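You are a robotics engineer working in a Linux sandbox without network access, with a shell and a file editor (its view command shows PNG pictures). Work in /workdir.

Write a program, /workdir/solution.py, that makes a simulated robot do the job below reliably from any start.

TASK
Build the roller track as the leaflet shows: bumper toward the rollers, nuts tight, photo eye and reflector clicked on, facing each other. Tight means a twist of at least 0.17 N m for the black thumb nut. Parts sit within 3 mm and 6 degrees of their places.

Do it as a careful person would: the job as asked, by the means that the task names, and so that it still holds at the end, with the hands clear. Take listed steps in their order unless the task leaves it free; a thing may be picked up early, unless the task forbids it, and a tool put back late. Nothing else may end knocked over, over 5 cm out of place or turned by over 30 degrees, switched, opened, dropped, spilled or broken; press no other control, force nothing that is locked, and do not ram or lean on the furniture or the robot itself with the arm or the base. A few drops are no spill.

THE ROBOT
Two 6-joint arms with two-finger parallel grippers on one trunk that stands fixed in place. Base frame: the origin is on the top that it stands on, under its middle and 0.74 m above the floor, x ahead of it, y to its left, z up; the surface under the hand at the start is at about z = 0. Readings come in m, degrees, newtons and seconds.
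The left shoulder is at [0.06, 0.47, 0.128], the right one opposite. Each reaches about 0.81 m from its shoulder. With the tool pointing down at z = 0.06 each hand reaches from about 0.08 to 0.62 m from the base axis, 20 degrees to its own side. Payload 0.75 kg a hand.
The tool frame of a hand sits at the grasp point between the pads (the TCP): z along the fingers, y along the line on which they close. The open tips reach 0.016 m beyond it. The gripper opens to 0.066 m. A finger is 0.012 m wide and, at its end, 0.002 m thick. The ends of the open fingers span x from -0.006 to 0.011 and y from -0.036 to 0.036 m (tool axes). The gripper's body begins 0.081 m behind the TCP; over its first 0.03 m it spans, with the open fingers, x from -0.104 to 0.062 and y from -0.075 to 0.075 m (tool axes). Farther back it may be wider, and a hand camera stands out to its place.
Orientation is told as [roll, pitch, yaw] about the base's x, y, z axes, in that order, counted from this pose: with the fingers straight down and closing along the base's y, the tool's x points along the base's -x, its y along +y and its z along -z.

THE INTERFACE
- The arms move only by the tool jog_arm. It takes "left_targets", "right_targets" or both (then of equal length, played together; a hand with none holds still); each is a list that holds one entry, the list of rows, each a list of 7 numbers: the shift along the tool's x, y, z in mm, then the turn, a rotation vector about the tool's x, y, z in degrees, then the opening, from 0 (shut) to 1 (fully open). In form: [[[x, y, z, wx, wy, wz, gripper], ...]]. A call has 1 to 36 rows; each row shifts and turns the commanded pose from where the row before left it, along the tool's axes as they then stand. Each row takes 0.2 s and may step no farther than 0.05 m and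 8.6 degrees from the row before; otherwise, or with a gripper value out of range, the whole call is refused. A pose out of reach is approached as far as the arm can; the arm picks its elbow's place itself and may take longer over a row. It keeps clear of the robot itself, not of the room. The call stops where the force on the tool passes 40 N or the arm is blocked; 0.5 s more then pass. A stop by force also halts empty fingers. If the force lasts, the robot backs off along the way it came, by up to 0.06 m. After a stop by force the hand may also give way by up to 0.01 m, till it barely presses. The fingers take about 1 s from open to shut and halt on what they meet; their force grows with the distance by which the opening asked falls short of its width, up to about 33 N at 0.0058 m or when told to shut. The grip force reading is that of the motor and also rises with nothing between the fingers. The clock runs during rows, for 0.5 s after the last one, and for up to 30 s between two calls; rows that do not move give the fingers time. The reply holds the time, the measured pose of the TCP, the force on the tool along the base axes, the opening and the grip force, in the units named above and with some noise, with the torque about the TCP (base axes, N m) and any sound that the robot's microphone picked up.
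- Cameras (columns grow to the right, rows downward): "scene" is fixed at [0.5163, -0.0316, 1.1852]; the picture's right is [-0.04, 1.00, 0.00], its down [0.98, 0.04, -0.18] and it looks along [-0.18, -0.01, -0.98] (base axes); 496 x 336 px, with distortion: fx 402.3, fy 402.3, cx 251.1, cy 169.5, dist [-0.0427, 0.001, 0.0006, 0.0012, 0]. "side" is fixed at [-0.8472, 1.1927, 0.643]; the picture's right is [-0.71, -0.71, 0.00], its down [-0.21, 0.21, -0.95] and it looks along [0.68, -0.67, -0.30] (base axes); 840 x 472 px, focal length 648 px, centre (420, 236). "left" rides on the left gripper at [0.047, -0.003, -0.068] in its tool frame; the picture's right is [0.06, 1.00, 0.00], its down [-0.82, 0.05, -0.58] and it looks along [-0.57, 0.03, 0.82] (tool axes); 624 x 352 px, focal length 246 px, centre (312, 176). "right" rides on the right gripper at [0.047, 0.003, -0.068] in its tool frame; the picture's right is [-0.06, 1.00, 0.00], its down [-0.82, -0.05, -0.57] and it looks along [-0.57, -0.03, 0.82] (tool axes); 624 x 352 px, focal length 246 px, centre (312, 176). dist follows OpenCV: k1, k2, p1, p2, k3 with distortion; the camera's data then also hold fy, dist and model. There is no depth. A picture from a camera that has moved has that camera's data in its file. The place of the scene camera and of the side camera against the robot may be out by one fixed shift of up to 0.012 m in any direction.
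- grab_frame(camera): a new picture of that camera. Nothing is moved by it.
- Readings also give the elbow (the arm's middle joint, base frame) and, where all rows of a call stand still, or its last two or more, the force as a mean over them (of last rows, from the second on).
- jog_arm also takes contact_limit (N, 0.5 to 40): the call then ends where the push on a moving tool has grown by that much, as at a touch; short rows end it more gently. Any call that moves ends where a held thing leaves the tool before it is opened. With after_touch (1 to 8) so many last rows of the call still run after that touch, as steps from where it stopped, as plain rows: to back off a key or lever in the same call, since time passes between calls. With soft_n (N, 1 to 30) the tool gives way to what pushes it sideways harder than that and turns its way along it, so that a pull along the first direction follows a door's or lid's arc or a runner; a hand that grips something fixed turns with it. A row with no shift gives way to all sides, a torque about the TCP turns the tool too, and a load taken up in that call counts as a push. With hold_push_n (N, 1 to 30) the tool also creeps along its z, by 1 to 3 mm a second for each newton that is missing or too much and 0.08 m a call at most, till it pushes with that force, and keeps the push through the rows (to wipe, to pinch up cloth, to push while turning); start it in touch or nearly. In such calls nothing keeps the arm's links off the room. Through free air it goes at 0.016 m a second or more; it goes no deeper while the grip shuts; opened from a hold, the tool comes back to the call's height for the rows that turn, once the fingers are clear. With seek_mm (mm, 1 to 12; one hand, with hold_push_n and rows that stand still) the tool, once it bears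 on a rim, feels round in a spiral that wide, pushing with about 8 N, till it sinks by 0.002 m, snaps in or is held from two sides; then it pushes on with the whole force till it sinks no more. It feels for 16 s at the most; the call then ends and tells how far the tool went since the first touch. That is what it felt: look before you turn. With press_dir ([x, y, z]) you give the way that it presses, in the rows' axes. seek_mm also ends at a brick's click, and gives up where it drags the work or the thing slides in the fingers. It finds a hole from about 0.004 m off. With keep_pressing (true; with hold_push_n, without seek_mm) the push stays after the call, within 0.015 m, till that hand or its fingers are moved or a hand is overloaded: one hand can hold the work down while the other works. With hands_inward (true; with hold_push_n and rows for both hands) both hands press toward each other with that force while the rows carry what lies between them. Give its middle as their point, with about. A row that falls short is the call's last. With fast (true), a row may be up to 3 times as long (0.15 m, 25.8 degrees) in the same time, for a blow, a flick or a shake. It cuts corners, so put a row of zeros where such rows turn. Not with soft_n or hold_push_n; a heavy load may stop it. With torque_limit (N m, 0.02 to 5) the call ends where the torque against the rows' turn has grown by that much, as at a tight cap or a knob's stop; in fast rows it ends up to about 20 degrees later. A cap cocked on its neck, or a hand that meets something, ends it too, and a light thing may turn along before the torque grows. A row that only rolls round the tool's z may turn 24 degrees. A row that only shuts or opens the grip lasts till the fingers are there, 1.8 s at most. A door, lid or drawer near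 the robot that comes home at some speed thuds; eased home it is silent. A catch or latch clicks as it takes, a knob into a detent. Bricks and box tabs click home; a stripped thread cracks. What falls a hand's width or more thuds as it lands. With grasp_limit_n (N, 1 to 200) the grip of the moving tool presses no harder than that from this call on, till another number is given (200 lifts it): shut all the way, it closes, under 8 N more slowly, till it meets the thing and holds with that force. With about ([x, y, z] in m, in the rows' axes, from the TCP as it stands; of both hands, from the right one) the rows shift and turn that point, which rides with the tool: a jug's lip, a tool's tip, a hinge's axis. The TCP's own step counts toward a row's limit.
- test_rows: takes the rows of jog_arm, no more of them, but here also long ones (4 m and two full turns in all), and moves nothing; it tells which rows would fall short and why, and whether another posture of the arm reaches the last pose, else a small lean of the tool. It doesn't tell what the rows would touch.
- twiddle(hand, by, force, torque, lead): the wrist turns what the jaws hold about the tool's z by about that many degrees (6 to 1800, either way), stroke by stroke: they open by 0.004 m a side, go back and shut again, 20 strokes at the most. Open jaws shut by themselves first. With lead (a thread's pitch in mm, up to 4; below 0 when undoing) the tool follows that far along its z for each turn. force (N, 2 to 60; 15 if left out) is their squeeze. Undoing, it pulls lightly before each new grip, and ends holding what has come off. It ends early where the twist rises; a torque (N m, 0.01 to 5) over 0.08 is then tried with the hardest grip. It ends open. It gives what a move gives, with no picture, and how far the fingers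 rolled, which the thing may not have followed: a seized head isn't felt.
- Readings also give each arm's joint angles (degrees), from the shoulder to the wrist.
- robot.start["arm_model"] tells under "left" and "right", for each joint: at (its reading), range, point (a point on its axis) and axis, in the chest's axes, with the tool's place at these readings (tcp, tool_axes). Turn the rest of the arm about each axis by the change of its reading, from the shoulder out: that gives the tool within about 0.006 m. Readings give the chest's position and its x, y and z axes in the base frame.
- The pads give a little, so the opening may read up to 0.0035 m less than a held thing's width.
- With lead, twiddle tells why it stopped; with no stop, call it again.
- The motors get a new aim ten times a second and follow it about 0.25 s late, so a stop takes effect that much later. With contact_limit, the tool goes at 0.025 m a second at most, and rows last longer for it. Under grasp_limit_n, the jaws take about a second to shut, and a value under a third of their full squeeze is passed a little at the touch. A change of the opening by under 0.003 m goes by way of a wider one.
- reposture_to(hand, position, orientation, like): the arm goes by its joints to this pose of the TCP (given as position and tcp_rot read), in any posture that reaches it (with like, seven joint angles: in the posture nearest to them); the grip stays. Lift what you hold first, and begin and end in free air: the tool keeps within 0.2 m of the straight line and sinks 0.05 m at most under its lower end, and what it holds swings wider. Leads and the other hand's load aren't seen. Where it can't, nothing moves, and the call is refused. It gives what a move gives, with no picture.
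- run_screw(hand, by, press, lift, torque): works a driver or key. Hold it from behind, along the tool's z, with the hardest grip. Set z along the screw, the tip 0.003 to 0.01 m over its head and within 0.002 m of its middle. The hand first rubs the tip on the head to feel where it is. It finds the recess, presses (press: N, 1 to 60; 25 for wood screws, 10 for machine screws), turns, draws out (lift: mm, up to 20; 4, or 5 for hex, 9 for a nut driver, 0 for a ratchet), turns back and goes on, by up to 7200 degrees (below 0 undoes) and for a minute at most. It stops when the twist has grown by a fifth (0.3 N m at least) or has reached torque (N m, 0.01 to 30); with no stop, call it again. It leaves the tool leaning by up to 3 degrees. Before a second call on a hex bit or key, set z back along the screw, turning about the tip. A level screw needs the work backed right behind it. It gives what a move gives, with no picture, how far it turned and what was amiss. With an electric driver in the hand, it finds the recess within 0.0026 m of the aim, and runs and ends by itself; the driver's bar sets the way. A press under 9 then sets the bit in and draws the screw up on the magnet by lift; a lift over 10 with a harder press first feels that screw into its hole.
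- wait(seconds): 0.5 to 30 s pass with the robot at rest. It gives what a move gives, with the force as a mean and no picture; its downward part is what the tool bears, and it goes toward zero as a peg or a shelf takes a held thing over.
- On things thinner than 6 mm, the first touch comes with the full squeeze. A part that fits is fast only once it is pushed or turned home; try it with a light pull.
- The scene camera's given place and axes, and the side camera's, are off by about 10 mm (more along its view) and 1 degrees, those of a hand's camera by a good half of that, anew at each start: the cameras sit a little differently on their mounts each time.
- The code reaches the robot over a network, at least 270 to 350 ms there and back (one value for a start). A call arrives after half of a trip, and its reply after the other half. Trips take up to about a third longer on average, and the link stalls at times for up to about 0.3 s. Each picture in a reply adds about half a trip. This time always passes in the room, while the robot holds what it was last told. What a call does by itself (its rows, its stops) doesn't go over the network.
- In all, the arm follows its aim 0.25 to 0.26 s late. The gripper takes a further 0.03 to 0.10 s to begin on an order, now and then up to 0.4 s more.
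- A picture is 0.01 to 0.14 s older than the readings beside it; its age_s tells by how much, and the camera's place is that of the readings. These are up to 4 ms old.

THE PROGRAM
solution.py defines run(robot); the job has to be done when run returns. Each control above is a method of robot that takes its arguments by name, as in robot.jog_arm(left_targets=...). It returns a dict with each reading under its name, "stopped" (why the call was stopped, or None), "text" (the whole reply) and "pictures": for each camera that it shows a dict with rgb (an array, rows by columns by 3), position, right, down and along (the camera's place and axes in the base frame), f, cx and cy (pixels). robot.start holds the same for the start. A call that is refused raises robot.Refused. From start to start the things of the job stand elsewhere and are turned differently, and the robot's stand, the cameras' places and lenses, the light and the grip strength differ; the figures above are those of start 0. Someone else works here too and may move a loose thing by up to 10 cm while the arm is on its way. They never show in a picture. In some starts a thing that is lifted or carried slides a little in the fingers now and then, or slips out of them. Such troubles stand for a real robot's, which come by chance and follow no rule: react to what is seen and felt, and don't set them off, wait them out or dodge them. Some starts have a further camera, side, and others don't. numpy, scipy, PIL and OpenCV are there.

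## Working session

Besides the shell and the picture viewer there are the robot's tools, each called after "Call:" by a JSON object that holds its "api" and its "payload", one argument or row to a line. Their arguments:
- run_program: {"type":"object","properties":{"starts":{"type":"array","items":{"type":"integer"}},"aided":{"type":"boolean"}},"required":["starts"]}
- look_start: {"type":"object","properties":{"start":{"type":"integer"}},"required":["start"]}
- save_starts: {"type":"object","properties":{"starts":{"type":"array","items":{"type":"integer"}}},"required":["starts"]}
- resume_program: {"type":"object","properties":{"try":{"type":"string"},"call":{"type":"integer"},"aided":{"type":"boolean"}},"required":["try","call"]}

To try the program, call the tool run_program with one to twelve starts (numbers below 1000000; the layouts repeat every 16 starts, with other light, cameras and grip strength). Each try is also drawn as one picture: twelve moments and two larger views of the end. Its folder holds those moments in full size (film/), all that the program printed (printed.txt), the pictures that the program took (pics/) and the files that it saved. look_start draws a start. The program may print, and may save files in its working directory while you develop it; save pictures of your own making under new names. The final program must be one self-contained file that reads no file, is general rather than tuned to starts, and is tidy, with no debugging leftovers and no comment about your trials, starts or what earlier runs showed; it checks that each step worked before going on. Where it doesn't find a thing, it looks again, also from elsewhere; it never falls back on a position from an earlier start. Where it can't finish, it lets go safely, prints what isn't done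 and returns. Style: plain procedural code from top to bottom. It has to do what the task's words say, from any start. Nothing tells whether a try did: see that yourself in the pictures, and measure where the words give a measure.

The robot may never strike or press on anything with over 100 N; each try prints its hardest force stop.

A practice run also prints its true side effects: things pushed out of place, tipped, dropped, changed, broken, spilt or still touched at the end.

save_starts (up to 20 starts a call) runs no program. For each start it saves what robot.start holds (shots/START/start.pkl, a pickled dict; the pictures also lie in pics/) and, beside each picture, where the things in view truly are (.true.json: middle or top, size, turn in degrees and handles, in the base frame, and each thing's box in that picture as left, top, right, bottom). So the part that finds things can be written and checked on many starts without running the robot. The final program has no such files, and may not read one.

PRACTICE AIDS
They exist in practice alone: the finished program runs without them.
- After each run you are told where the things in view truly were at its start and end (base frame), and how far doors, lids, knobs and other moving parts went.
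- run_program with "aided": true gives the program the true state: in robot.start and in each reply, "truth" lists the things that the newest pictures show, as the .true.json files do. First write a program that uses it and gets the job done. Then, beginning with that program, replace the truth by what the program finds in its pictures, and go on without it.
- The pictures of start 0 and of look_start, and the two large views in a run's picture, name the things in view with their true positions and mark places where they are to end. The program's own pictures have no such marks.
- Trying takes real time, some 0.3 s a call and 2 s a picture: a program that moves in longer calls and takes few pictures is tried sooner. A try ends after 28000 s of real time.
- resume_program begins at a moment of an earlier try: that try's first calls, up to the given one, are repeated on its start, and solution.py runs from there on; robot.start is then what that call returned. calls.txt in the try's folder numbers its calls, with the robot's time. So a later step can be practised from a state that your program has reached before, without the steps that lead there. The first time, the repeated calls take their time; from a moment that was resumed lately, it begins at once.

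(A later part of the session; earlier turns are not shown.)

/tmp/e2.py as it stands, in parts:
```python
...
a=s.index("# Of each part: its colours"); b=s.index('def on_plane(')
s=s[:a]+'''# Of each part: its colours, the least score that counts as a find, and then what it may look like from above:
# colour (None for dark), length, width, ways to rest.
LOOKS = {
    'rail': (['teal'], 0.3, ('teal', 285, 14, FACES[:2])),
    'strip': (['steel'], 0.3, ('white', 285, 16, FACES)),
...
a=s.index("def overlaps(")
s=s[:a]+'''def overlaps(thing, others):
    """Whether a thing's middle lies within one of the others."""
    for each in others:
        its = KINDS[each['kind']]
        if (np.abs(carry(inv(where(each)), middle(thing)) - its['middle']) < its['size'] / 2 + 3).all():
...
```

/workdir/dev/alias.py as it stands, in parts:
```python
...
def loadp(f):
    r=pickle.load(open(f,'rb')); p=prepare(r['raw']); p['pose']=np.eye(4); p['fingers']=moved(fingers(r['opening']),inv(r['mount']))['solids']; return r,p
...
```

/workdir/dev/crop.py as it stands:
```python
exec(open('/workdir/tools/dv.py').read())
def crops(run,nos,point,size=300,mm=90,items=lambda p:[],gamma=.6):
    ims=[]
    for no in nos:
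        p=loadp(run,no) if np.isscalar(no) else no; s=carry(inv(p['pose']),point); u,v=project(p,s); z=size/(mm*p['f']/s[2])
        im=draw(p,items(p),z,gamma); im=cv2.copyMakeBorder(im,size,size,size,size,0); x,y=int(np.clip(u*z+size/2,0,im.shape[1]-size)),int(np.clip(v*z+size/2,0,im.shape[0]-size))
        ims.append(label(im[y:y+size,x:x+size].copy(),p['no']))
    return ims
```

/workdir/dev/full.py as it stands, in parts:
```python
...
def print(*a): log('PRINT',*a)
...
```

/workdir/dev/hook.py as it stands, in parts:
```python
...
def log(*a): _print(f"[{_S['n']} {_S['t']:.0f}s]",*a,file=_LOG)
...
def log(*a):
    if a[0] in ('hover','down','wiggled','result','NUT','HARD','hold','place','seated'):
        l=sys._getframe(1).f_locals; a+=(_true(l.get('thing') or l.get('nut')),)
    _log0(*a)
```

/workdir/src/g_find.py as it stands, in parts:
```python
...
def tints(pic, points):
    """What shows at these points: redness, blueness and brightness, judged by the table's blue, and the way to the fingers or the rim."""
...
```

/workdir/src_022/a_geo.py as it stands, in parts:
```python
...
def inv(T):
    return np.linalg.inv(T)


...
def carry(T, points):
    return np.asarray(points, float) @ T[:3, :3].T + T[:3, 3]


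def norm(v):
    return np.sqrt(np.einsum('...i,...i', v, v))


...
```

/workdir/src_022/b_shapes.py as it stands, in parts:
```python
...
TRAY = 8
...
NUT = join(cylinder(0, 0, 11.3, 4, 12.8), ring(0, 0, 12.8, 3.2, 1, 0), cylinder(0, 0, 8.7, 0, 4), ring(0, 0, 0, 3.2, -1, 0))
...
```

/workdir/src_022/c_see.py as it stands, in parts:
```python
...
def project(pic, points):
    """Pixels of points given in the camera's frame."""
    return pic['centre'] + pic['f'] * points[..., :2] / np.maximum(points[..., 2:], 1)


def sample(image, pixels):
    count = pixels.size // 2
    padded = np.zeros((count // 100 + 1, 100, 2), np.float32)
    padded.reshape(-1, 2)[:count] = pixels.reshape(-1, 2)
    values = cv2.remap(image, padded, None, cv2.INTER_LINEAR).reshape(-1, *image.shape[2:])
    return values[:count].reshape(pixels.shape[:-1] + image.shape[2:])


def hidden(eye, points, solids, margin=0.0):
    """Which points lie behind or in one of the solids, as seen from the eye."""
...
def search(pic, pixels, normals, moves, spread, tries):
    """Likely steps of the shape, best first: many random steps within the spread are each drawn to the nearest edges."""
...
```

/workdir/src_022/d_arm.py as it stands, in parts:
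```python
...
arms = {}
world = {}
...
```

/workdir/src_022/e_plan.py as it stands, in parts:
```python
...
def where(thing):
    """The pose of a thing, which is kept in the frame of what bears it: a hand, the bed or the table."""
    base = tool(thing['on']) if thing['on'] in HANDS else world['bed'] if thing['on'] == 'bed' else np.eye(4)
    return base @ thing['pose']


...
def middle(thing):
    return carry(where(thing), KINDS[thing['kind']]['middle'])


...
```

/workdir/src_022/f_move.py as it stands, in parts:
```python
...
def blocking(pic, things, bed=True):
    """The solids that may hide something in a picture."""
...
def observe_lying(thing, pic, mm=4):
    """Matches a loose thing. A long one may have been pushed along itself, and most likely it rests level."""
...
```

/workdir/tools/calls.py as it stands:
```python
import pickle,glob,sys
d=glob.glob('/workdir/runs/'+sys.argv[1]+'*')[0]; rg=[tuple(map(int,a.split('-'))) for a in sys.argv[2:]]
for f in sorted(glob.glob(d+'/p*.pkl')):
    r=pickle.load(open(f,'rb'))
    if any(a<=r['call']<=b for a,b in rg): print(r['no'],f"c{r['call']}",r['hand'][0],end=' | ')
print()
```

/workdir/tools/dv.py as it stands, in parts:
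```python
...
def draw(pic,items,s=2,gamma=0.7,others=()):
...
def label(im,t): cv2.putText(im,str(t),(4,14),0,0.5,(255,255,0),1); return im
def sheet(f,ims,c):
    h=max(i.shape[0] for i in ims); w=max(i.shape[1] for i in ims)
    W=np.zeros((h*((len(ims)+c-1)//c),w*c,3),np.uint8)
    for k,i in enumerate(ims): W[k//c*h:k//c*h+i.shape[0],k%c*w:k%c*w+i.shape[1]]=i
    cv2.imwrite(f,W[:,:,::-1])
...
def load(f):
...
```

View /workdir/v/a.png

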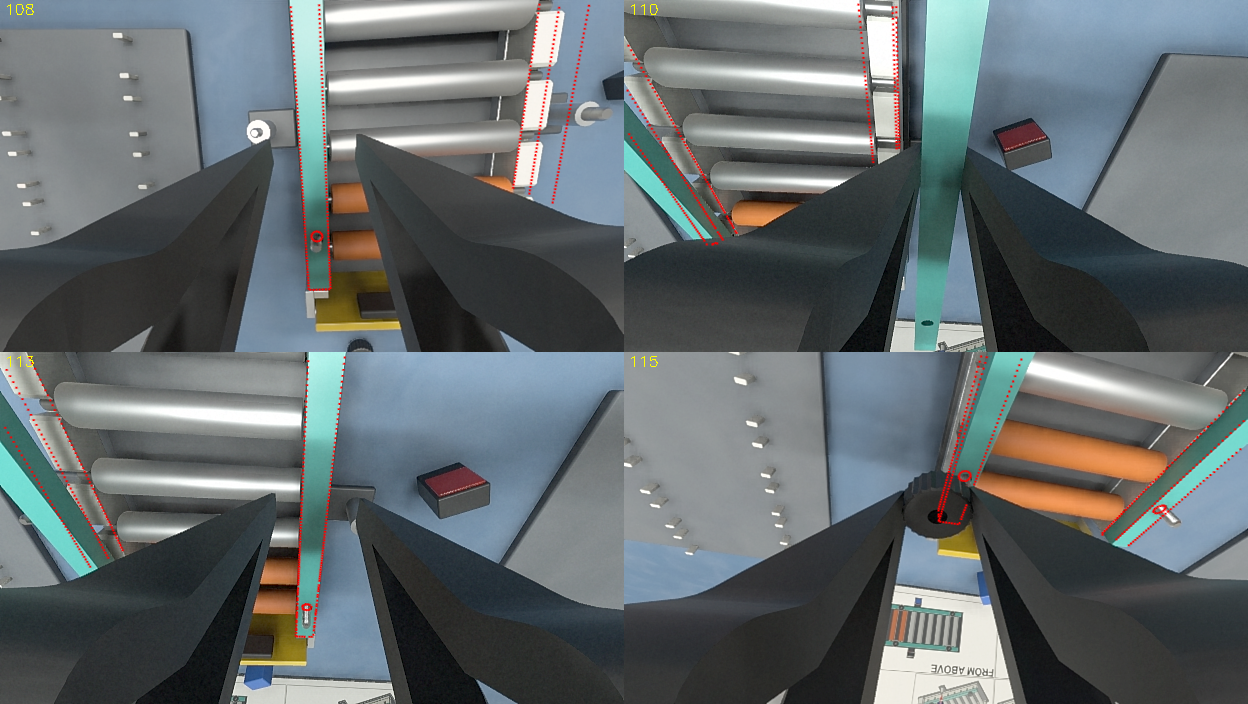

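```bash
cd /workdir && sed -n '518,576p' runs/022_start80/log.txt | grep -v "hold_at" | cut -c1-170; python tools/calls.py 022_start80 835-880; grep -h -B3 "snap" runs/022_*/log.txt | grep -E "snap" | cut -c1-120
```

```text
[815 1641s]   p172 BED m0.54 n177 [-0.26 -0.16 -0.19  0.01 -0.   -0.02] sd [0.3 0.5 0.7 0.4 0.4 0.3] 0.0s
[816 1643s] hover ['left'] [-0.58  0.07 13.48 -0.58  0.07 13.48] 
[818 1644s]   p173 BED m0.62 n175 [ 0.01 -0.1   0.09 -0.01 -0.01 -0.01] sd [0.4 0.6 0.8 0.3 0.3 0.3] 0.0s
[818 1644s] down 9 [-0.15 -0.75  0.76 -0.15 -0.75  0.76] 
[819 1646s]   > jog_arm {} F [11.1, -18.6, -0.1] M [0.04, -0.07, 0.01] open 0.0248 28.0 heard: snap
[819 1646s] seated 2 [-0.36  0.35 -0.39 -0.36  0.35 -0.39] [ 11.1 -18.6  -0.1] 
[822 1649s]   p174 BED m0.65 n190 [-0.13  0.11  0.15  0.02 -0.04  0.02] sd [0.3 0.7 0.9 0.5 0.3 0.2] 0.0s
[822 1649s] result [-0.13 -0.09 -0.32 -0.13 -0.09 -0.32] [-0.11  0.77  0.25] 
[822 1649s] CHECKPOINT 19
[822 1649s] ===== fit the reflector cpu 96
[828 1668s] INSPECT 0.4909332964980414 [-0.27  1.71  3.14 -0.04 -3.38 -0.09] [ 0.   -0.01  1.  ]
[828 1668s] PLAN reflector left 0.11258926105058656 False False [142.77 259.23  17.98] lean 0.6537978630816685 x 3.1999999999936
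[831 1682s] hold 0.0 45.2 pegs 0 
[833 1686s] at grip [ 0.24 -0.3   0.73  0.02  0.19  0.17]
[834 1687s] closed 28.9 29.2
[835 1689s] place 5.044232974480073e-09 45.2 lean 0.005835677965436389 
[838 1699s]   p179 BED m0.53 n846 [ 0.21 -0.13  0.58 -0.15 -0.05 -0.11] sd [0.6 0.3 0.3 0.2 0.3 0.2] 0.1s
[840 1701s]   p180 BED m0.53 n1132 [-0.15  0.29 -0.04 -0.03 -0.02  0.02] sd [0.3 0.3 0.4 0.1 0.2 0.1] 0.0s
[841 1703s] hover ['left'] [-0.28 -0.33 12.39 -0.28 -0.33 12.39] 
[843 1704s]   p181 BED m0.51 n929 [-0.06  0.02  0.08 -0.04 -0.    0.01] sd [0.4 0.3 0.3 0.1 0.2 0.1] 0.1s
[843 1704s] down 9 [-0.34 -0.19 -0.18 -0.34 -0.19 -0.18] 
[844 1706s] seated 2 [-0.3   0.04 -0.56 -0.3   0.04 -0.56] [-1.3  0.8  8.7] 
[845 1707s] seated 4 [-0.36  0.02 -0.54 -0.36  0.02 -0.54] [-4.7  5.2  9.2] 
[846 1708s] seated 6 [-0.36 -0.2  -0.65 -0.36 -0.2  -0.65] [-1.2 -0.8 15.9] 
[847 1710s] seated 8 [-0.36 -0.2  -0.65 -0.36 -0.2  -0.65] [-2.1  2.  17.1] 
[848 1711s] seated 10 [-0.29 -0.18 -0.68 -0.29 -0.18 -0.68] [-5.2  5.8 20.3] 
[849 1712s] seated 12 [-0.29 -0.18 -0.68 -0.29 -0.18 -0.68] [-3.8  5.  23.3] 
[850 1714s] seated 14 [-0.32 -0.46 -0.78 -0.32 -0.46 -0.78] [-4.5  4.6 27.5] 
[853 1717s]   p182 BED m0.51 n1420 [ 0.07  0.07  0.01 -0.02 -0.02 -0.02] sd [0.4 0.3 0.4 0.2 0.3 0.1] 0.1s
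[853 1717s] result [-0.3  -0.38 -1.71 -0.3  -0.38 -1.71] [ 0.57  0.53 -0.12] 
[855 1722s]   p183 BED m0.60 n1333 [-0.57  0.21  0.3  -0.07  0.05 -0.05] sd [0.5 0.3 0.5 0.3 0.2 0.1] 0.0s
[855 1722s] result [-1.42 -0.12 -0.77 -1.42 -0.12 -0.77] [-0.32  0.04  0.24] 
[857 1730s]   p184 BED m0.59 n1428 [-0.35 -0.13  0.25 -0.11  0.03 -0.05] sd [0.6 0.4 0.5 0.3 0.5 0.2] 0.0s
[857 1730s] result [-1.03  0.29 -0.65 -1.03  0.29 -0.65] [0.14 0.67 0.25] 
[857 1730s] PRINT fit the reflector: the reflector does not sit in its place
[857 1730s] PLAN reflector left 6.883924514138565e-05 False False [344.42  88.91  53.74] lean 0.6816633367748701 x 3.1999999999936
[859 1734s] hold 0.0 45.2 pegs 0 
[862 1739s] at grip [ 0.41 -0.19  1.55 -0.2   0.18 -0.13]
[863 1740s] closed 28.9 29.2
[864 1742s]   > jog_arm {} F [1.2, -0.6, -6.1] M [-0.19, -0.19, -0.01] open 0.0289 28.2 heard: pop
[864 1742s] place 1.0000084004631755e-06 45.2 lean 0.08215876866528697 
[866 1744s]   p186 BED m0.51 n801 [ 0.84 -0.13  0.23 -0.09 -0.01 -0.1 ] sd [0.6 0.3 0.3 0.2 0.3 0.2] 0.0s
[868 1746s]   p187 BED m0.51 n1109 [-0.52 -0.09  0.17 -0.05 -0.03  0.08] sd [0.3 0.3 0.3 0.1 0.2 0.1] 0.1s
[869 1748s] hover ['left'] [-0.48 -0.34 11.8  -0.48 -0.34 11.8 ] 
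[871 1749s]   p188 BED m0.51 n897 [-0.09  0.1  -0.21 -0.02 -0.01  0.  ] sd [0.4 0.3 0.3 0.1 0.2 0.1] 0.1s
[871 1749s] down 9 [-0.56 -0.51  0.53 -0.56 -0.51  0.53] 
[872 1751s]   > jog_arm {} F [5.6, -7.2, 7.8] M [0.45, 0.51, 0.07] open 0.0289 28.3 heard: snap
[872 1751s] seated 2 [-0.31  0.35 -0.07 -0.31  0.35 -0.07] [ 5.6 -7.2  7.8] 
[875 1754s]   p189 BED m0.53 n1537 [ 0.11 -0.11  0.09 -0.04 -0.02  0.02] sd [0.4 0.3 0.3 0.2 0.3 0.1] 0.1s
[875 1754s] result [-0.66 -0.1  -1.09 -0.66 -0.1  -1.09] [-0.56  0.78  0.04] 
[875 1754s] CHECKPOINT 20
[875 1754s] ===== take the hands away cpu 99
[876 1759s] CHECKPOINT 21
[876 1759s] PRINT The roller track is built.
179 c838 l | 180 c840 l | 181 c843 l | 182 c853 l | 183 c855 l | 184 c857 l | 185 c859 l | 186 c866 l | 187 c868 l | 188 c871 l | 189 c875 l | 
[819 1646s]   > jog_arm {} F [11.1, -18.6, -0.1] M [0.04, -0.07, 0.01] open 0.0248 28.0 heard: snap
[872 1751s]   > jog_arm {} F [5.6, -7.2, 7.8] M [0.45, 0.51, 0.07] open 0.0289 28.3 heard: snap
[754 1577s]   > jog_arm {} F [10.7, -17.0, 0.4] M [0.16, 0.02, -0.05] open 0.025 31.3 heard: snap
[779 1631s]   > jog_arm {} F [5.1, -9.6, 1.9] M [0.52, -0.02, -0.04] open 0.0289 31.1 heard: snap
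[866 1759s]   > jog_arm {} F [1.5, -6.9, 10.2] M [0.55, 0.35, 0.12] open 0.0163 31.3 heard: snap
[1193 2566s]   > jog_arm {} F [-3.4, 7.9, 14.0] M [0.4, -0.1, 0.0] open 0.025 31.3 heard: snap
[743 1536s]   > jog_arm {} F [-9.8, -13.4, 0.7] M [0.2, -0.48, 0.03] open 0.0288 33.1 heard: snap
[768 1602s]   > jog_arm {} F [-1.7, 0.3, 9.6] M [0.37, -0.1, 0.05] open 0.0252 33.1 heard: snap
[987 2155s]   > jog_arm {} F [-0.4, 2.0, 8.9] M [-0.31, 0.06, -0.17] open 0.0288 33.1 heard: snap / stops so far: 28, th
[1058 2306s]   > jog_arm {} F [-5.3, -11.7, 1.4] M [0.6, -0.23, -0.22] open 0.0248 33.3 heard: snap / stops so far: 28, 
[880 1795s]   > jog_arm {} F [0.1, 0.3, 8.0] M [0.13, 0.12, -0.01] open 0.0163 33.3 heard: snap
[907 1856s]   > jog_arm {} F [0.2, -3.1, 5.0] M [0.32, 0.27, 0.05] open 0.0248 32.8 heard: snap
[896 2449s]   > jog_arm {} F [-9.0, 12.9, 4.4] M [-0.02, -0.14, 0.04] open 0.0248 27.9 heard: snap
[1048 2948s]   > jog_arm {} F [2.4, -4.6, 11.5] M [0.44, 0.12, 0.06] open 0.029 28.0 heard: snap
[872 1714s]   > jog_arm {} F [-3.9, -5.1, 5.7] M [-0.02, -0.14, 0.0] open 0.0248 33.0 heard: snap
[898 1775s]   > jog_arm {} F [5.5, -10.4, 2.4] M [0.42, 0.36, 0.01] open 0.0288 33.4 heard: snap
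[758 1626s]   > jog_arm {} F [-2.2, 0.4, 8.0] M [-0.45, 0.15, -0.33] open 0.0288 33.8 heard: snap
[786 1694s]   > jog_arm {} F [-1.3, -2.0, 7.2] M [-0.38, 0.37, 0.03] open 0.0248 32.6 heard: snap
[785 1658s]   > jog_arm {} F [-3.2, 4.6, 8.1] M [0.54, 0.2, 0.28] open 0.0289 30.8 heard: snap
[819 1740s]   > jog_arm {} F [5.2, -12.8, 6.4] M [0.29, -0.18, -0.1] open 0.0248 30.4 heard: snap
```

```bash
cd /workdir && sed -n '840,848p' runs/022_start80/calls.txt | cut -c1-220; cat > dev/tmp.py <<'E'
exec(open('/workdir/dev/crop.py').read())
ims=[]
for s in (80,81,82,83,84,85,86,92,93,95):
    d=f'/workdir/runs/022_start{s}'
    im=cv2.imread(d+'/film.png')[:,:,::-1]
    fs=sorted(glob.glob(d+'/p*.pkl')); no=int(fs[-1][-7:-4])
    p=loadp(f'022_start{s}',no); ims.append(label(draw(p,[],.68),s))
sheet('/workdir/v/a.png',ims,3)
E
python dev/tmp.py; ls runs/022_start80/film runs/022_start80/pics | head -30
```

```text
840 1701.2 s grab_frame
841 1702.6 s jog_arm
842 1704.2 s jog_arm
843 1704.5 s grab_frame
844 1706.0 s jog_arm
845 1707.1 s jog_arm
846 1708.3 s jog_arm
847 1709.5 s jog_arm
848 1710.9 s jog_arm
runs/022_start80/film:
00_0s.png
01_62s.png
02_103s.png
03_190s.png
04_275s.png
05_433s.png
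06_599s.png
07_868s.png
08_1015s.png
09_1256s.png
10_1468s.png
11_1759s.png

runs/022_start80/pics:
000_left.json
000_left.png
000_right.json
000_right.png
000_scene.json
000_scene.png
000_side.json
000_side.png
004_scene.json
004_scene.png
006_right.json
006_right.png
009_right.json
009_right.png
012_right.json
```

View /workdir/v/a.png

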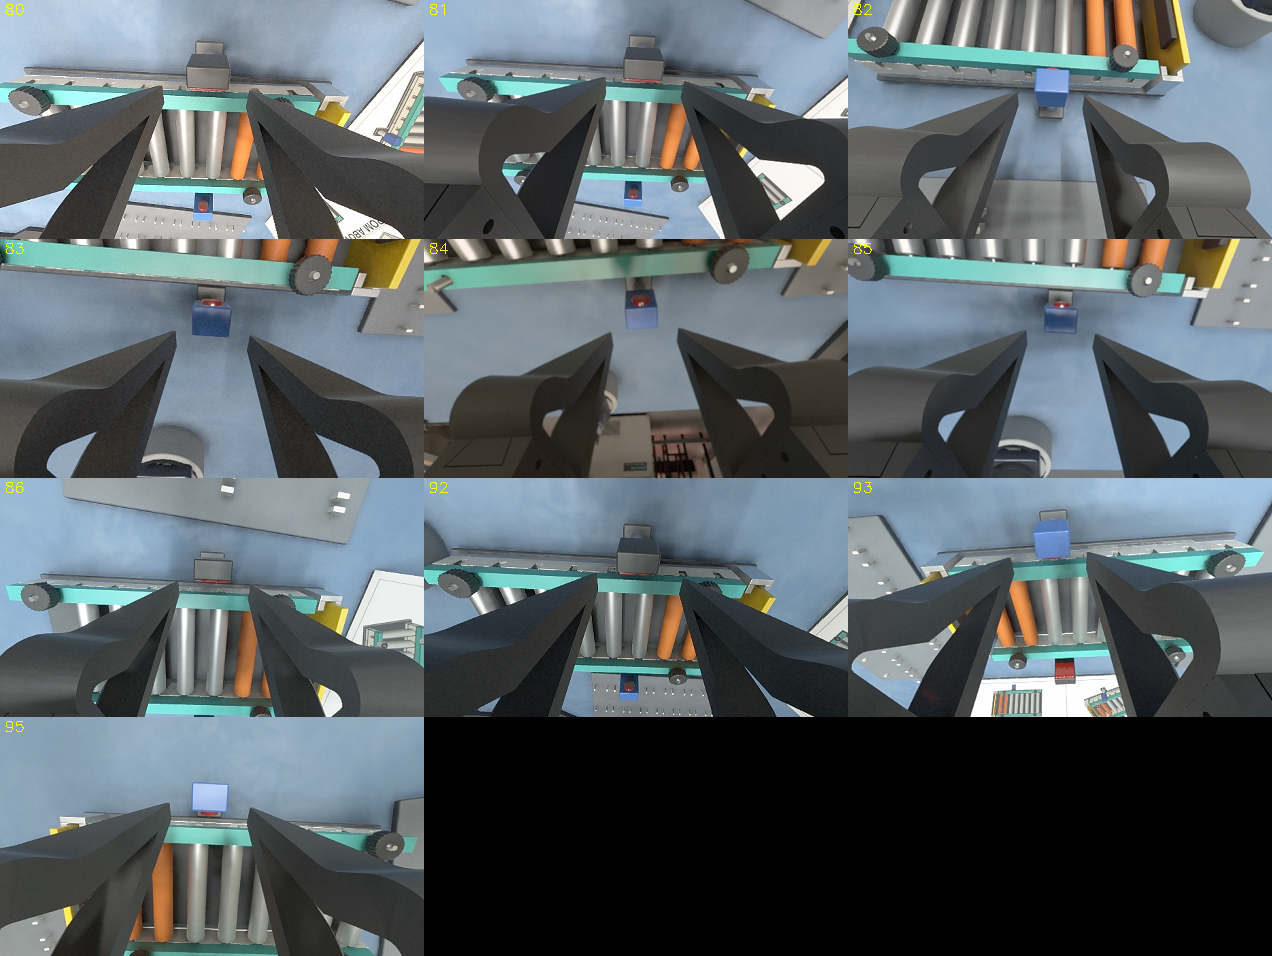

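```bash
cd /workdir
cat > dev/nutcases.py <<'E'
exec(open('/workdir/dev/crop.py').read())
import re
def picks(run,kind):
    "close-look pictures for each PLAN of this kind that led to a hold"
    d=f'/workdir/runs/{run}'; calls={}
    for f in sorted(glob.glob(d+'/p*.pkl')): r=pickle.load(open(f,'rb')); calls[r['call']]=r['no']
    out=[]; step=0; L=open(d+'/log.txt').read().split('\n')
    for i,l in enumerate(L):
        m=re.search(r'CHECKPOINT (\d+)',l)
        if m: step=int(m[1])
        m=re.search(r'PLAN '+kind+r' \w+ \S+ \w+ \w+ \[([^\]]*)\]',l)
        if m and ' hold ' in L[i+1]: out.append((step,calls[int(L[i+1][1:].split()[0])],np.array(m[1].split(),float)))
    return out
def state(run,step):
    a,w,k=pickle.load(open(f'/workdir/runs/{run}/ck_{step:02d}.pkl','rb')); world.update(w); arms.update(a)
if __name__=='__main__' and len(sys.argv)>1:
    C=[]
    for s in (80,81,82,83,84,85,86,92,93,95):
        run=f'022_start{s}'
        for kind in ('nut','steel roller','orange roller','end stop','strip','rail','photo eye','reflector'):
            C+=[(run,kind,*p) for p in picks(run,kind)]
    pickle.dump(C,open('/workdir/dev/picks022.pkl','wb')); print(len(C))
E
python dev/nutcases.py x
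cat > dev/tmp.py <<'E'
exec(open('/workdir/dev/nutcases.py').read().split("if __name__")[0])
def surroundings(pic, spot):
    grid = spot * [1, 1, 0] + np.dstack([*np.mgrid[-35:35:0.5, -35:35:0.5], np.zeros((140, 140))])
    solids, found = blocking(pic, world['things']), []
    for height in (TRAY, TRAY + 6):
        red, blue, bright, free = tints(pic, grid + height * Z).astype(np.float32).transpose(2, 0, 1)
        shown = (free > 0) & ~hidden(pic['pose'][:3, 3], grid.reshape(-1, 3) + (height - 3 * (height > TRAY)) * Z, solids, 1.5).reshape(free.shape)
        if height == TRAY:
            mask = cv2.morphologyEx((shown & (blue - red < 0.2)).astype(np.uint8), cv2.MORPH_OPEN, np.ones((9, 9)))
            found.append(grid[::4, ::4][mask[::4, ::4] > 0] + 5.5 * Z)
        else:
            th=cv2.morphologyEx(bright, cv2.MORPH_TOPHAT, np.ones((19, 19)))
            found.append(grid[shown & (th > 0.3) & (bright > -0.1)][::3] + height * Z)
    return found
C=[c for c in pickle.load(open('/workdir/dev/picks022.pkl','rb')) if c[1]=='nut']
ims=[]
for run,kind,st,no,mid in C:
    state(run,st); p=loadp(run,no); th=min((t for t in world['things'] if t['kind']==kind),key=lambda t:norm(middle(t)-mid))
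    if norm(middle(th)-mid)>15 : continue
    p['hand0']=p.pop('hand'); observe_lying(th,p); mid=middle(th)
    tray,pegs=surroundings(p,mid)
    if len(tray)+len(pegs)==0: continue
    s=carry(inv(p['pose']),mid); u,v=project(p,s); size=208; z=size/(80*p['f']/s[2]); im=draw(p,[(NUT,where(th))],z,.7)
    for pts,col in ((tray-5.5*Z+8*Z,(255,255,0)),(pegs,(0,255,0))):
        for q in project(p,carry(inv(p['pose']),pts)) if len(pts) else (): cv2.circle(im,tuple(int(x) for x in (q+.5)*z),0 if col[0] else 1,col,-1)
    im=cv2.copyMakeBorder(im,size,size,size,size,0); x,y=int(u*z+size/2),int(v*z+size/2); ims.append(label(im[y:y+size,x:x+size].copy(),f'{run[-2:]} {no} z{mid[2]:.0f}'))
print(len(C),len(ims)); sheet('/workdir/v/a.png',ims[:36],6)
E
python dev/tmp.py
```

```text
214
42 29
```

View /workdir/v/a.png

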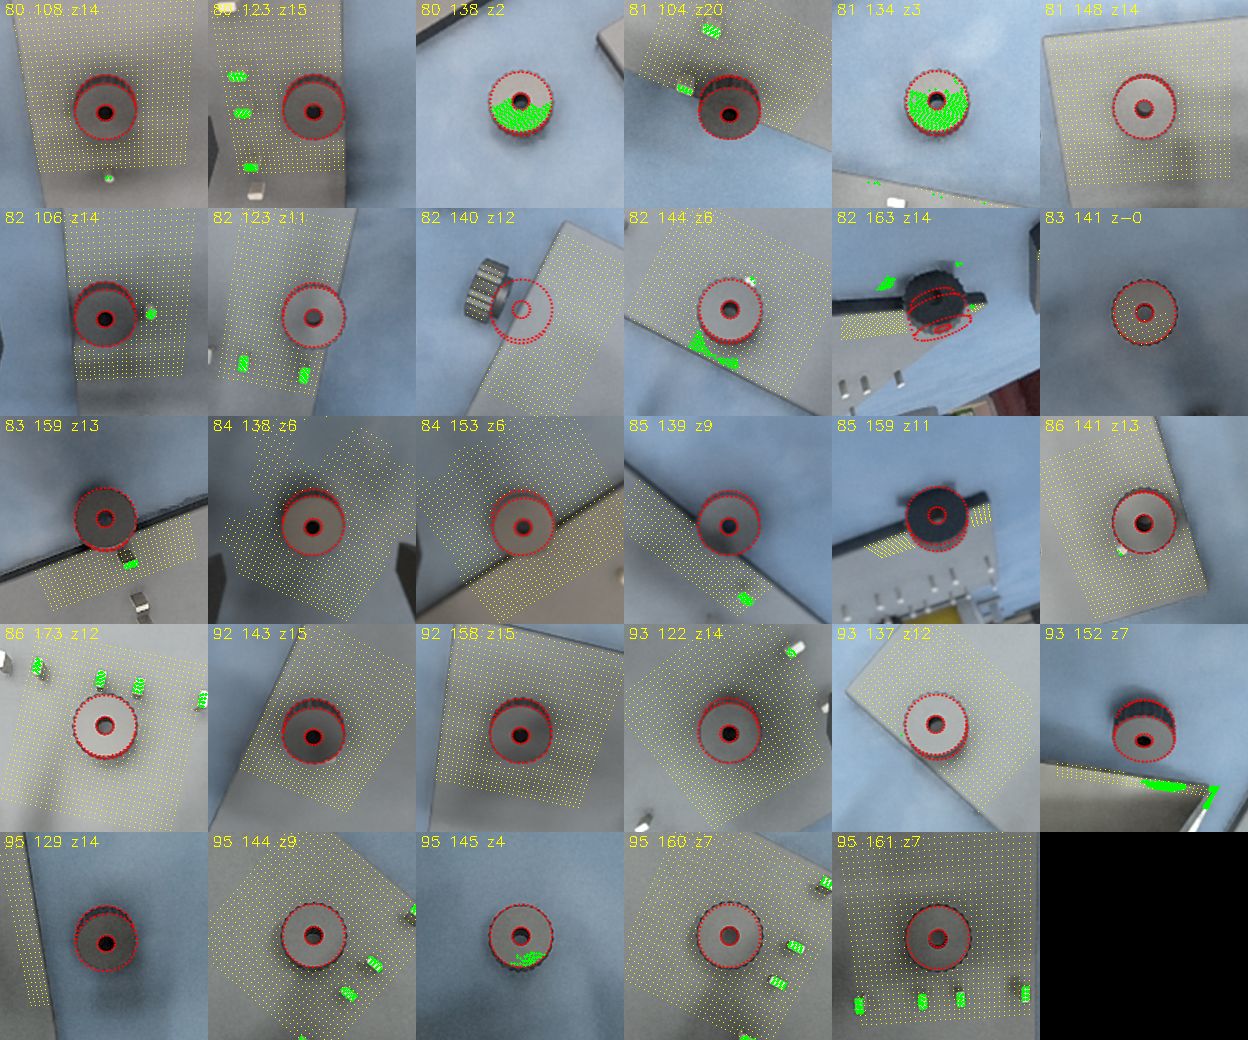

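```bash
cd /workdir && cat > dev/tmp.py <<'E'
exec(open('/workdir/dev/nutcases.py').read().split("if __name__")[0])
from scipy.signal import find_peaks
C=[c for c in pickle.load(open('/workdir/dev/picks022.pkl','rb')) if c[1] in ('nut','photo eye','reflector')]
for run,kind,st,no,mid in C:
    state(run,st); p=loadp(run,no)
    grid = mid * [1, 1, 0] + np.dstack([*np.mgrid[-35:35:1, -35:35:1], np.zeros((70, 70))]); ring=norm(grid-mid*[1,1,0])>22
    t=tints(p,grid); ok=ring&(t[...,3]>0); d=(t[...,1]-t[...,0])[ok]
    r,g,b=np.log(sample(p['rgb'].astype(np.float32),project(p,carry(inv(p['pose']),grid)))+8)[ok].T
    def modes(d):
        h=cv2.GaussianBlur(np.histogram(d,np.arange(-.5,1,.01))[0].astype(np.float32)[None],(0,0),2)[0]; return np.round(find_peaks(h,prominence=h.max()*.1)[0]*.01-.495,2)
    print(run[-2:],no,p['hand'][0],'norm',modes(d),'raw',modes(b-r),end='   |  ' if no%2 else '\n')
E
python dev/tmp.py
```

```text
80 108 r norm [0.09] raw [-0.04]
80 123 r norm [0.09 0.45] raw [-0.04  0.31]   |  80 138 r norm [0.44] raw [0.28]
80 152 r norm [0.44] raw [0.29]
80 170 l norm [0.44] raw [0.3]
80 178 l norm [0.05 0.42] raw [-0.12  0.26]
80 185 l norm [0.07 0.43] raw [-0.09  0.26]   |  81 104 r norm [0.08 0.4 ] raw [0.01 0.34]
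81 119 r norm [0.43] raw [0.33]   |  81 134 r norm [0.44] raw [0.34]
81 148 r norm [0.09] raw [0.01]
81 166 l norm [0.12] raw [0.03]
81 174 l norm [0.08] raw [0.02]
82 106 r norm [0.1 0.4] raw [0.1 0.4]
82 107 r norm [0.44] raw [0.43]   |  82 123 r norm [0.1  0.34 0.43] raw [0.09 0.34]   |  82 140 r norm [0.1 0.4] raw [0.1 0.4]
82 144 r norm [0.12 0.38] raw [0.12 0.38]
82 163 r norm [0.12 0.3  0.43] raw [0.12 0.42]   |  82 191 l norm [0.46] raw [0.38]   |  82 231 l norm [0.46] raw [0.38]   |  82 255 l norm [0.46] raw [0.38]   |  82 279 l norm [0.46] raw [0.38]   |  82 303 l norm [0.48] raw [0.43]   |  82 182 l norm [0.12 0.44] raw [0.03 0.34]
83 111 r norm [0.44] raw [0.31]   |  83 126 r norm [0.44] raw [0.33]
83 141 r norm [0.43] raw [0.32]   |  83 159 r norm [0.12 0.4 ] raw [-0.02  0.28]   |  83 185 l norm [0.1  0.42] raw [-0.02  0.3 ]   |  83 177 r norm [0.44] raw [0.32]   |  84 138 r norm [0.17] raw [0.17]
84 153 r norm [-0.14  0.18] raw [-0.14  0.18]   |  85 124 r norm [0.45] raw [0.5]
85 139 r norm [0.1  0.42] raw [0.17 0.48]   |  85 159 r norm [0.44] raw [0.5]   |  85 194 r norm [0.1] raw [0.18]
85 221 l norm [0.09] raw [0.07]   |  85 213 l norm [0.09 0.45] raw [0.07 0.42]   |  86 141 r norm [0.08 0.42] raw [0.02 0.34]   |  86 158 r norm [0.4] raw [0.34]
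86 173 r norm [0.1] raw [0.02]   |  86 187 r norm [0.44] raw [0.34]   |  86 211 l norm [-0.09  0.45] raw [-0.08  0.46]   |  86 231 l norm [0.12] raw [0.1]   |  86 235 l norm [0.06] raw [0.07]   |  86 260 l norm [0.43] raw [0.43]
92 114 r norm [0.45] raw [0.38]
92 129 r norm [0.46] raw [0.38]   |  92 143 r norm [0.1  0.38] raw [0.05 0.32]   |  92 158 r norm [0.09] raw [0.04]
92 189 r norm [0.46] raw [0.4  0.92]   |  92 197 l norm [0.07 0.42] raw [0.03 0.4 ]   |  93 107 r norm [0.45] raw [0.44]   |  93 122 r norm [0.09] raw [0.08]
93 137 r norm [0.12 0.43] raw [0.08 0.38]   |  93 152 r norm [0.44] raw [0.4]
93 179 r norm [0.44] raw [0.42]   |  93 170 r norm [0.48] raw [0.48]
95 109 r norm [0.44] raw [0.36]   |  95 129 r norm [0.08 0.45] raw [0.01 0.36]   |  95 144 r norm [0.1] raw [0.02]
95 145 r norm [0.43] raw [0.34]   |  95 160 r norm [0.12] raw [0.02]
95 161 r norm [0.12] raw [0.01]   |  95 187 l norm [0.44] raw [0.34]   |  95 179 l norm [0.1] raw [0.02]   |  
```

```bash
cd /workdir && cat > dev/tmp.py <<'E'
exec(open('/workdir/tools/dv.py').read())
for d in sorted(glob.glob('runs/022_*')+glob.glob('runs/021_*')):
    out={}
    for f in sorted(glob.glob(d+'/p*.pkl'))[:7]:
        r=pickle.load(open(f,'rb')); rgb=r['raw']['rgb']
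        red, green, blue = np.log(cv2.GaussianBlur(rgb, (0, 0), 0.6).astype(np.float32) + 8).transpose(2, 0, 1)
        out.setdefault(r['hand'],[]).append(np.percentile((blue-red)[::4,::4],[80,90,95]))
    print(d[5:],*(f"{h[0]} {np.array(v)[:,1]} 80:{np.median(v,0)[0]:.2f} 95:{np.median(v,0)[2]:.2f}" for h,v in out.items()))
E
python dev/tmp.py
```

```text
021_start54 r [0.37 0.37 0.37 0.37] 80:0.35 95:0.39 l [0.43 0.42 0.43] 80:0.40 95:0.44
021_start56 r [0.39 0.39 0.38 0.39] 80:0.37 95:0.40 l [0.36 0.35 0.35] 80:0.33 95:0.36
021_start58 r [0.43 0.43 0.42 0.43] 80:0.41 95:0.45 l [0.42 0.42 0.41] 80:0.39 95:0.44
021_start59 r [0.43 0.43 0.42 0.43] 80:0.41 95:0.44 l [0.42 0.42 0.42] 80:0.40 95:0.43
021_start62 r [0.4  0.41 0.39 0.4 ] 80:0.38 95:0.41 l [0.42 0.41 0.42] 80:0.39 95:0.43
021_start66 r [0.43 0.43 0.43 0.43] 80:0.41 95:0.45 l [0.32 0.31 0.32] 80:0.29 95:0.33
022_start80 r [0.3 0.3 0.3 0.3] 80:0.28 95:0.31 l [0.3  0.28 0.3 ] 80:0.27 95:0.32
022_start81 r [0.37 0.38 0.36 0.37] 80:0.35 95:0.38 l [0.37 0.36 0.37] 80:0.34 95:0.39
022_start82 r [0.47 0.46 0.46 0.46] 80:0.44 95:0.48 l [0.37 0.36 0.37] 80:0.34 95:0.39
022_start83 r [0.33 0.33 0.32 0.34] 80:0.31 95:0.34 l [0.35 0.33 0.34] 80:0.32 95:0.35
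022_start84 r [0.21 0.21 0.2  0.21] 80:0.19 95:0.22 l [0.32 0.31 0.32] 80:0.29 95:0.33
022_start85 r [0.53 0.52 0.52 0.53] 80:0.50 95:0.54 l [0.43 0.41 0.42] 80:0.40 95:0.44
022_start86 r [0.38 0.38 0.38 0.37] 80:0.35 95:0.39 l [0.47 0.46 0.47] 80:0.44 95:0.48
022_start92 r [0.4  0.39 0.41 0.41] 80:0.38 95:0.42 l [0.44 0.43 0.43] 80:0.42 95:0.45
022_start93 r [0.44 0.43 0.42 0.43] 80:0.41 95:0.45 l [0.36 0.34 0.35] 80:0.33 95:0.37
022_start95 r [0.36 0.37 0.36 0.36 0.37] 80:0.35 95:0.38 l [0.37 0.38] 80:0.35 95:0.39
```

```bash
cd /workdir && grep -h -A1 "INSPECT" runs/022_*/log.txt runs/021_*/log.txt | grep -E "PLAN (photo|refl)" -B1 | grep INSPECT | awk '{print $NF,$(NF-1),$(NF-2)}' | head -40 | tr '\n' '|'; echo; grep -n -A1 INSPECT runs/022_start93/log.txt runs/022_start85/log.txt runs/022_start82/log.txt| grep -B1 "PLAN refl" | cut -c1-170; python tools/calls.py 022_start93 725-752; python tools/calls.py 022_start82 840-852
```

```text
1.] 0. [-0.|] 1. -0.01|1.] -0. [-0.|1.] 0. [0.|] 1. -0.|-0.16] 0.01 [-0.99|-0.15] 0.02 [-0.99|-0.15] 0.02 [-0.99|-0.15] 0.02 [-0.99|0.16] -0.01 [-0.99|1.] 0. [0.|] 1. -0.01|] 1. 0.01|] 1. 0.01|] 1. 0.02|] 1. -0.01|] 1. 0.|0.02] 0.01 [-1.|-0.01] -0.01 [-1.|] 1. 0.|] 1. -0.|1.] 0. [0.|-0.01] -0.02 1.|] 1. -0.|] 1. 0.01|] 1. 0.01|
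runs/022_start93/log.txt:517:[736 1574s] INSPECT 0.4444356578761249 [-1.33  0.33  0.25  0.09  0.39 -0.48] [ 1.   -0.02 -0.01]
runs/022_start93/log.txt-518-[736 1574s] PLAN reflector right 8.337858411061708 False False [176.76 184.36   7.04] lean 50.74518517750867 x 10.164793534206586
--
runs/022_start85/log.txt:559:[863 1750s] INSPECT 0.5083615162432767 [-1.5   0.46  2.74  1.46  0.64  0.65] [-0.02  0.02  1.  ]
runs/022_start85/log.txt-560-[863 1750s] PLAN reflector left 1.1457932722954307 False False [225.46 378.56  25.58] lean 31.14124855621288 x 0.0
--
runs/022_start82/log.txt:536:[848 1715s] INSPECT 0.5151813665616335 [ 0.32 -0.58  0.36 -0.45 -0.46 -0.7 ] [ 0.02 -0.    1.  ]
runs/022_start82/log.txt-537-[848 1715s] PLAN reflector left 0.5810681712993665 False False [412.73 201.41  19.65] lean 10.257999876445485 x 0.0
166 c728 l | 167 c732 l | 168 c734 l | 169 c736 l | 170 c739 r | 171 c746 r | 172 c748 r | 
178 c840 l | 179 c844 l | 180 c846 l | 181 c848 l | 182 c850 l | 
```

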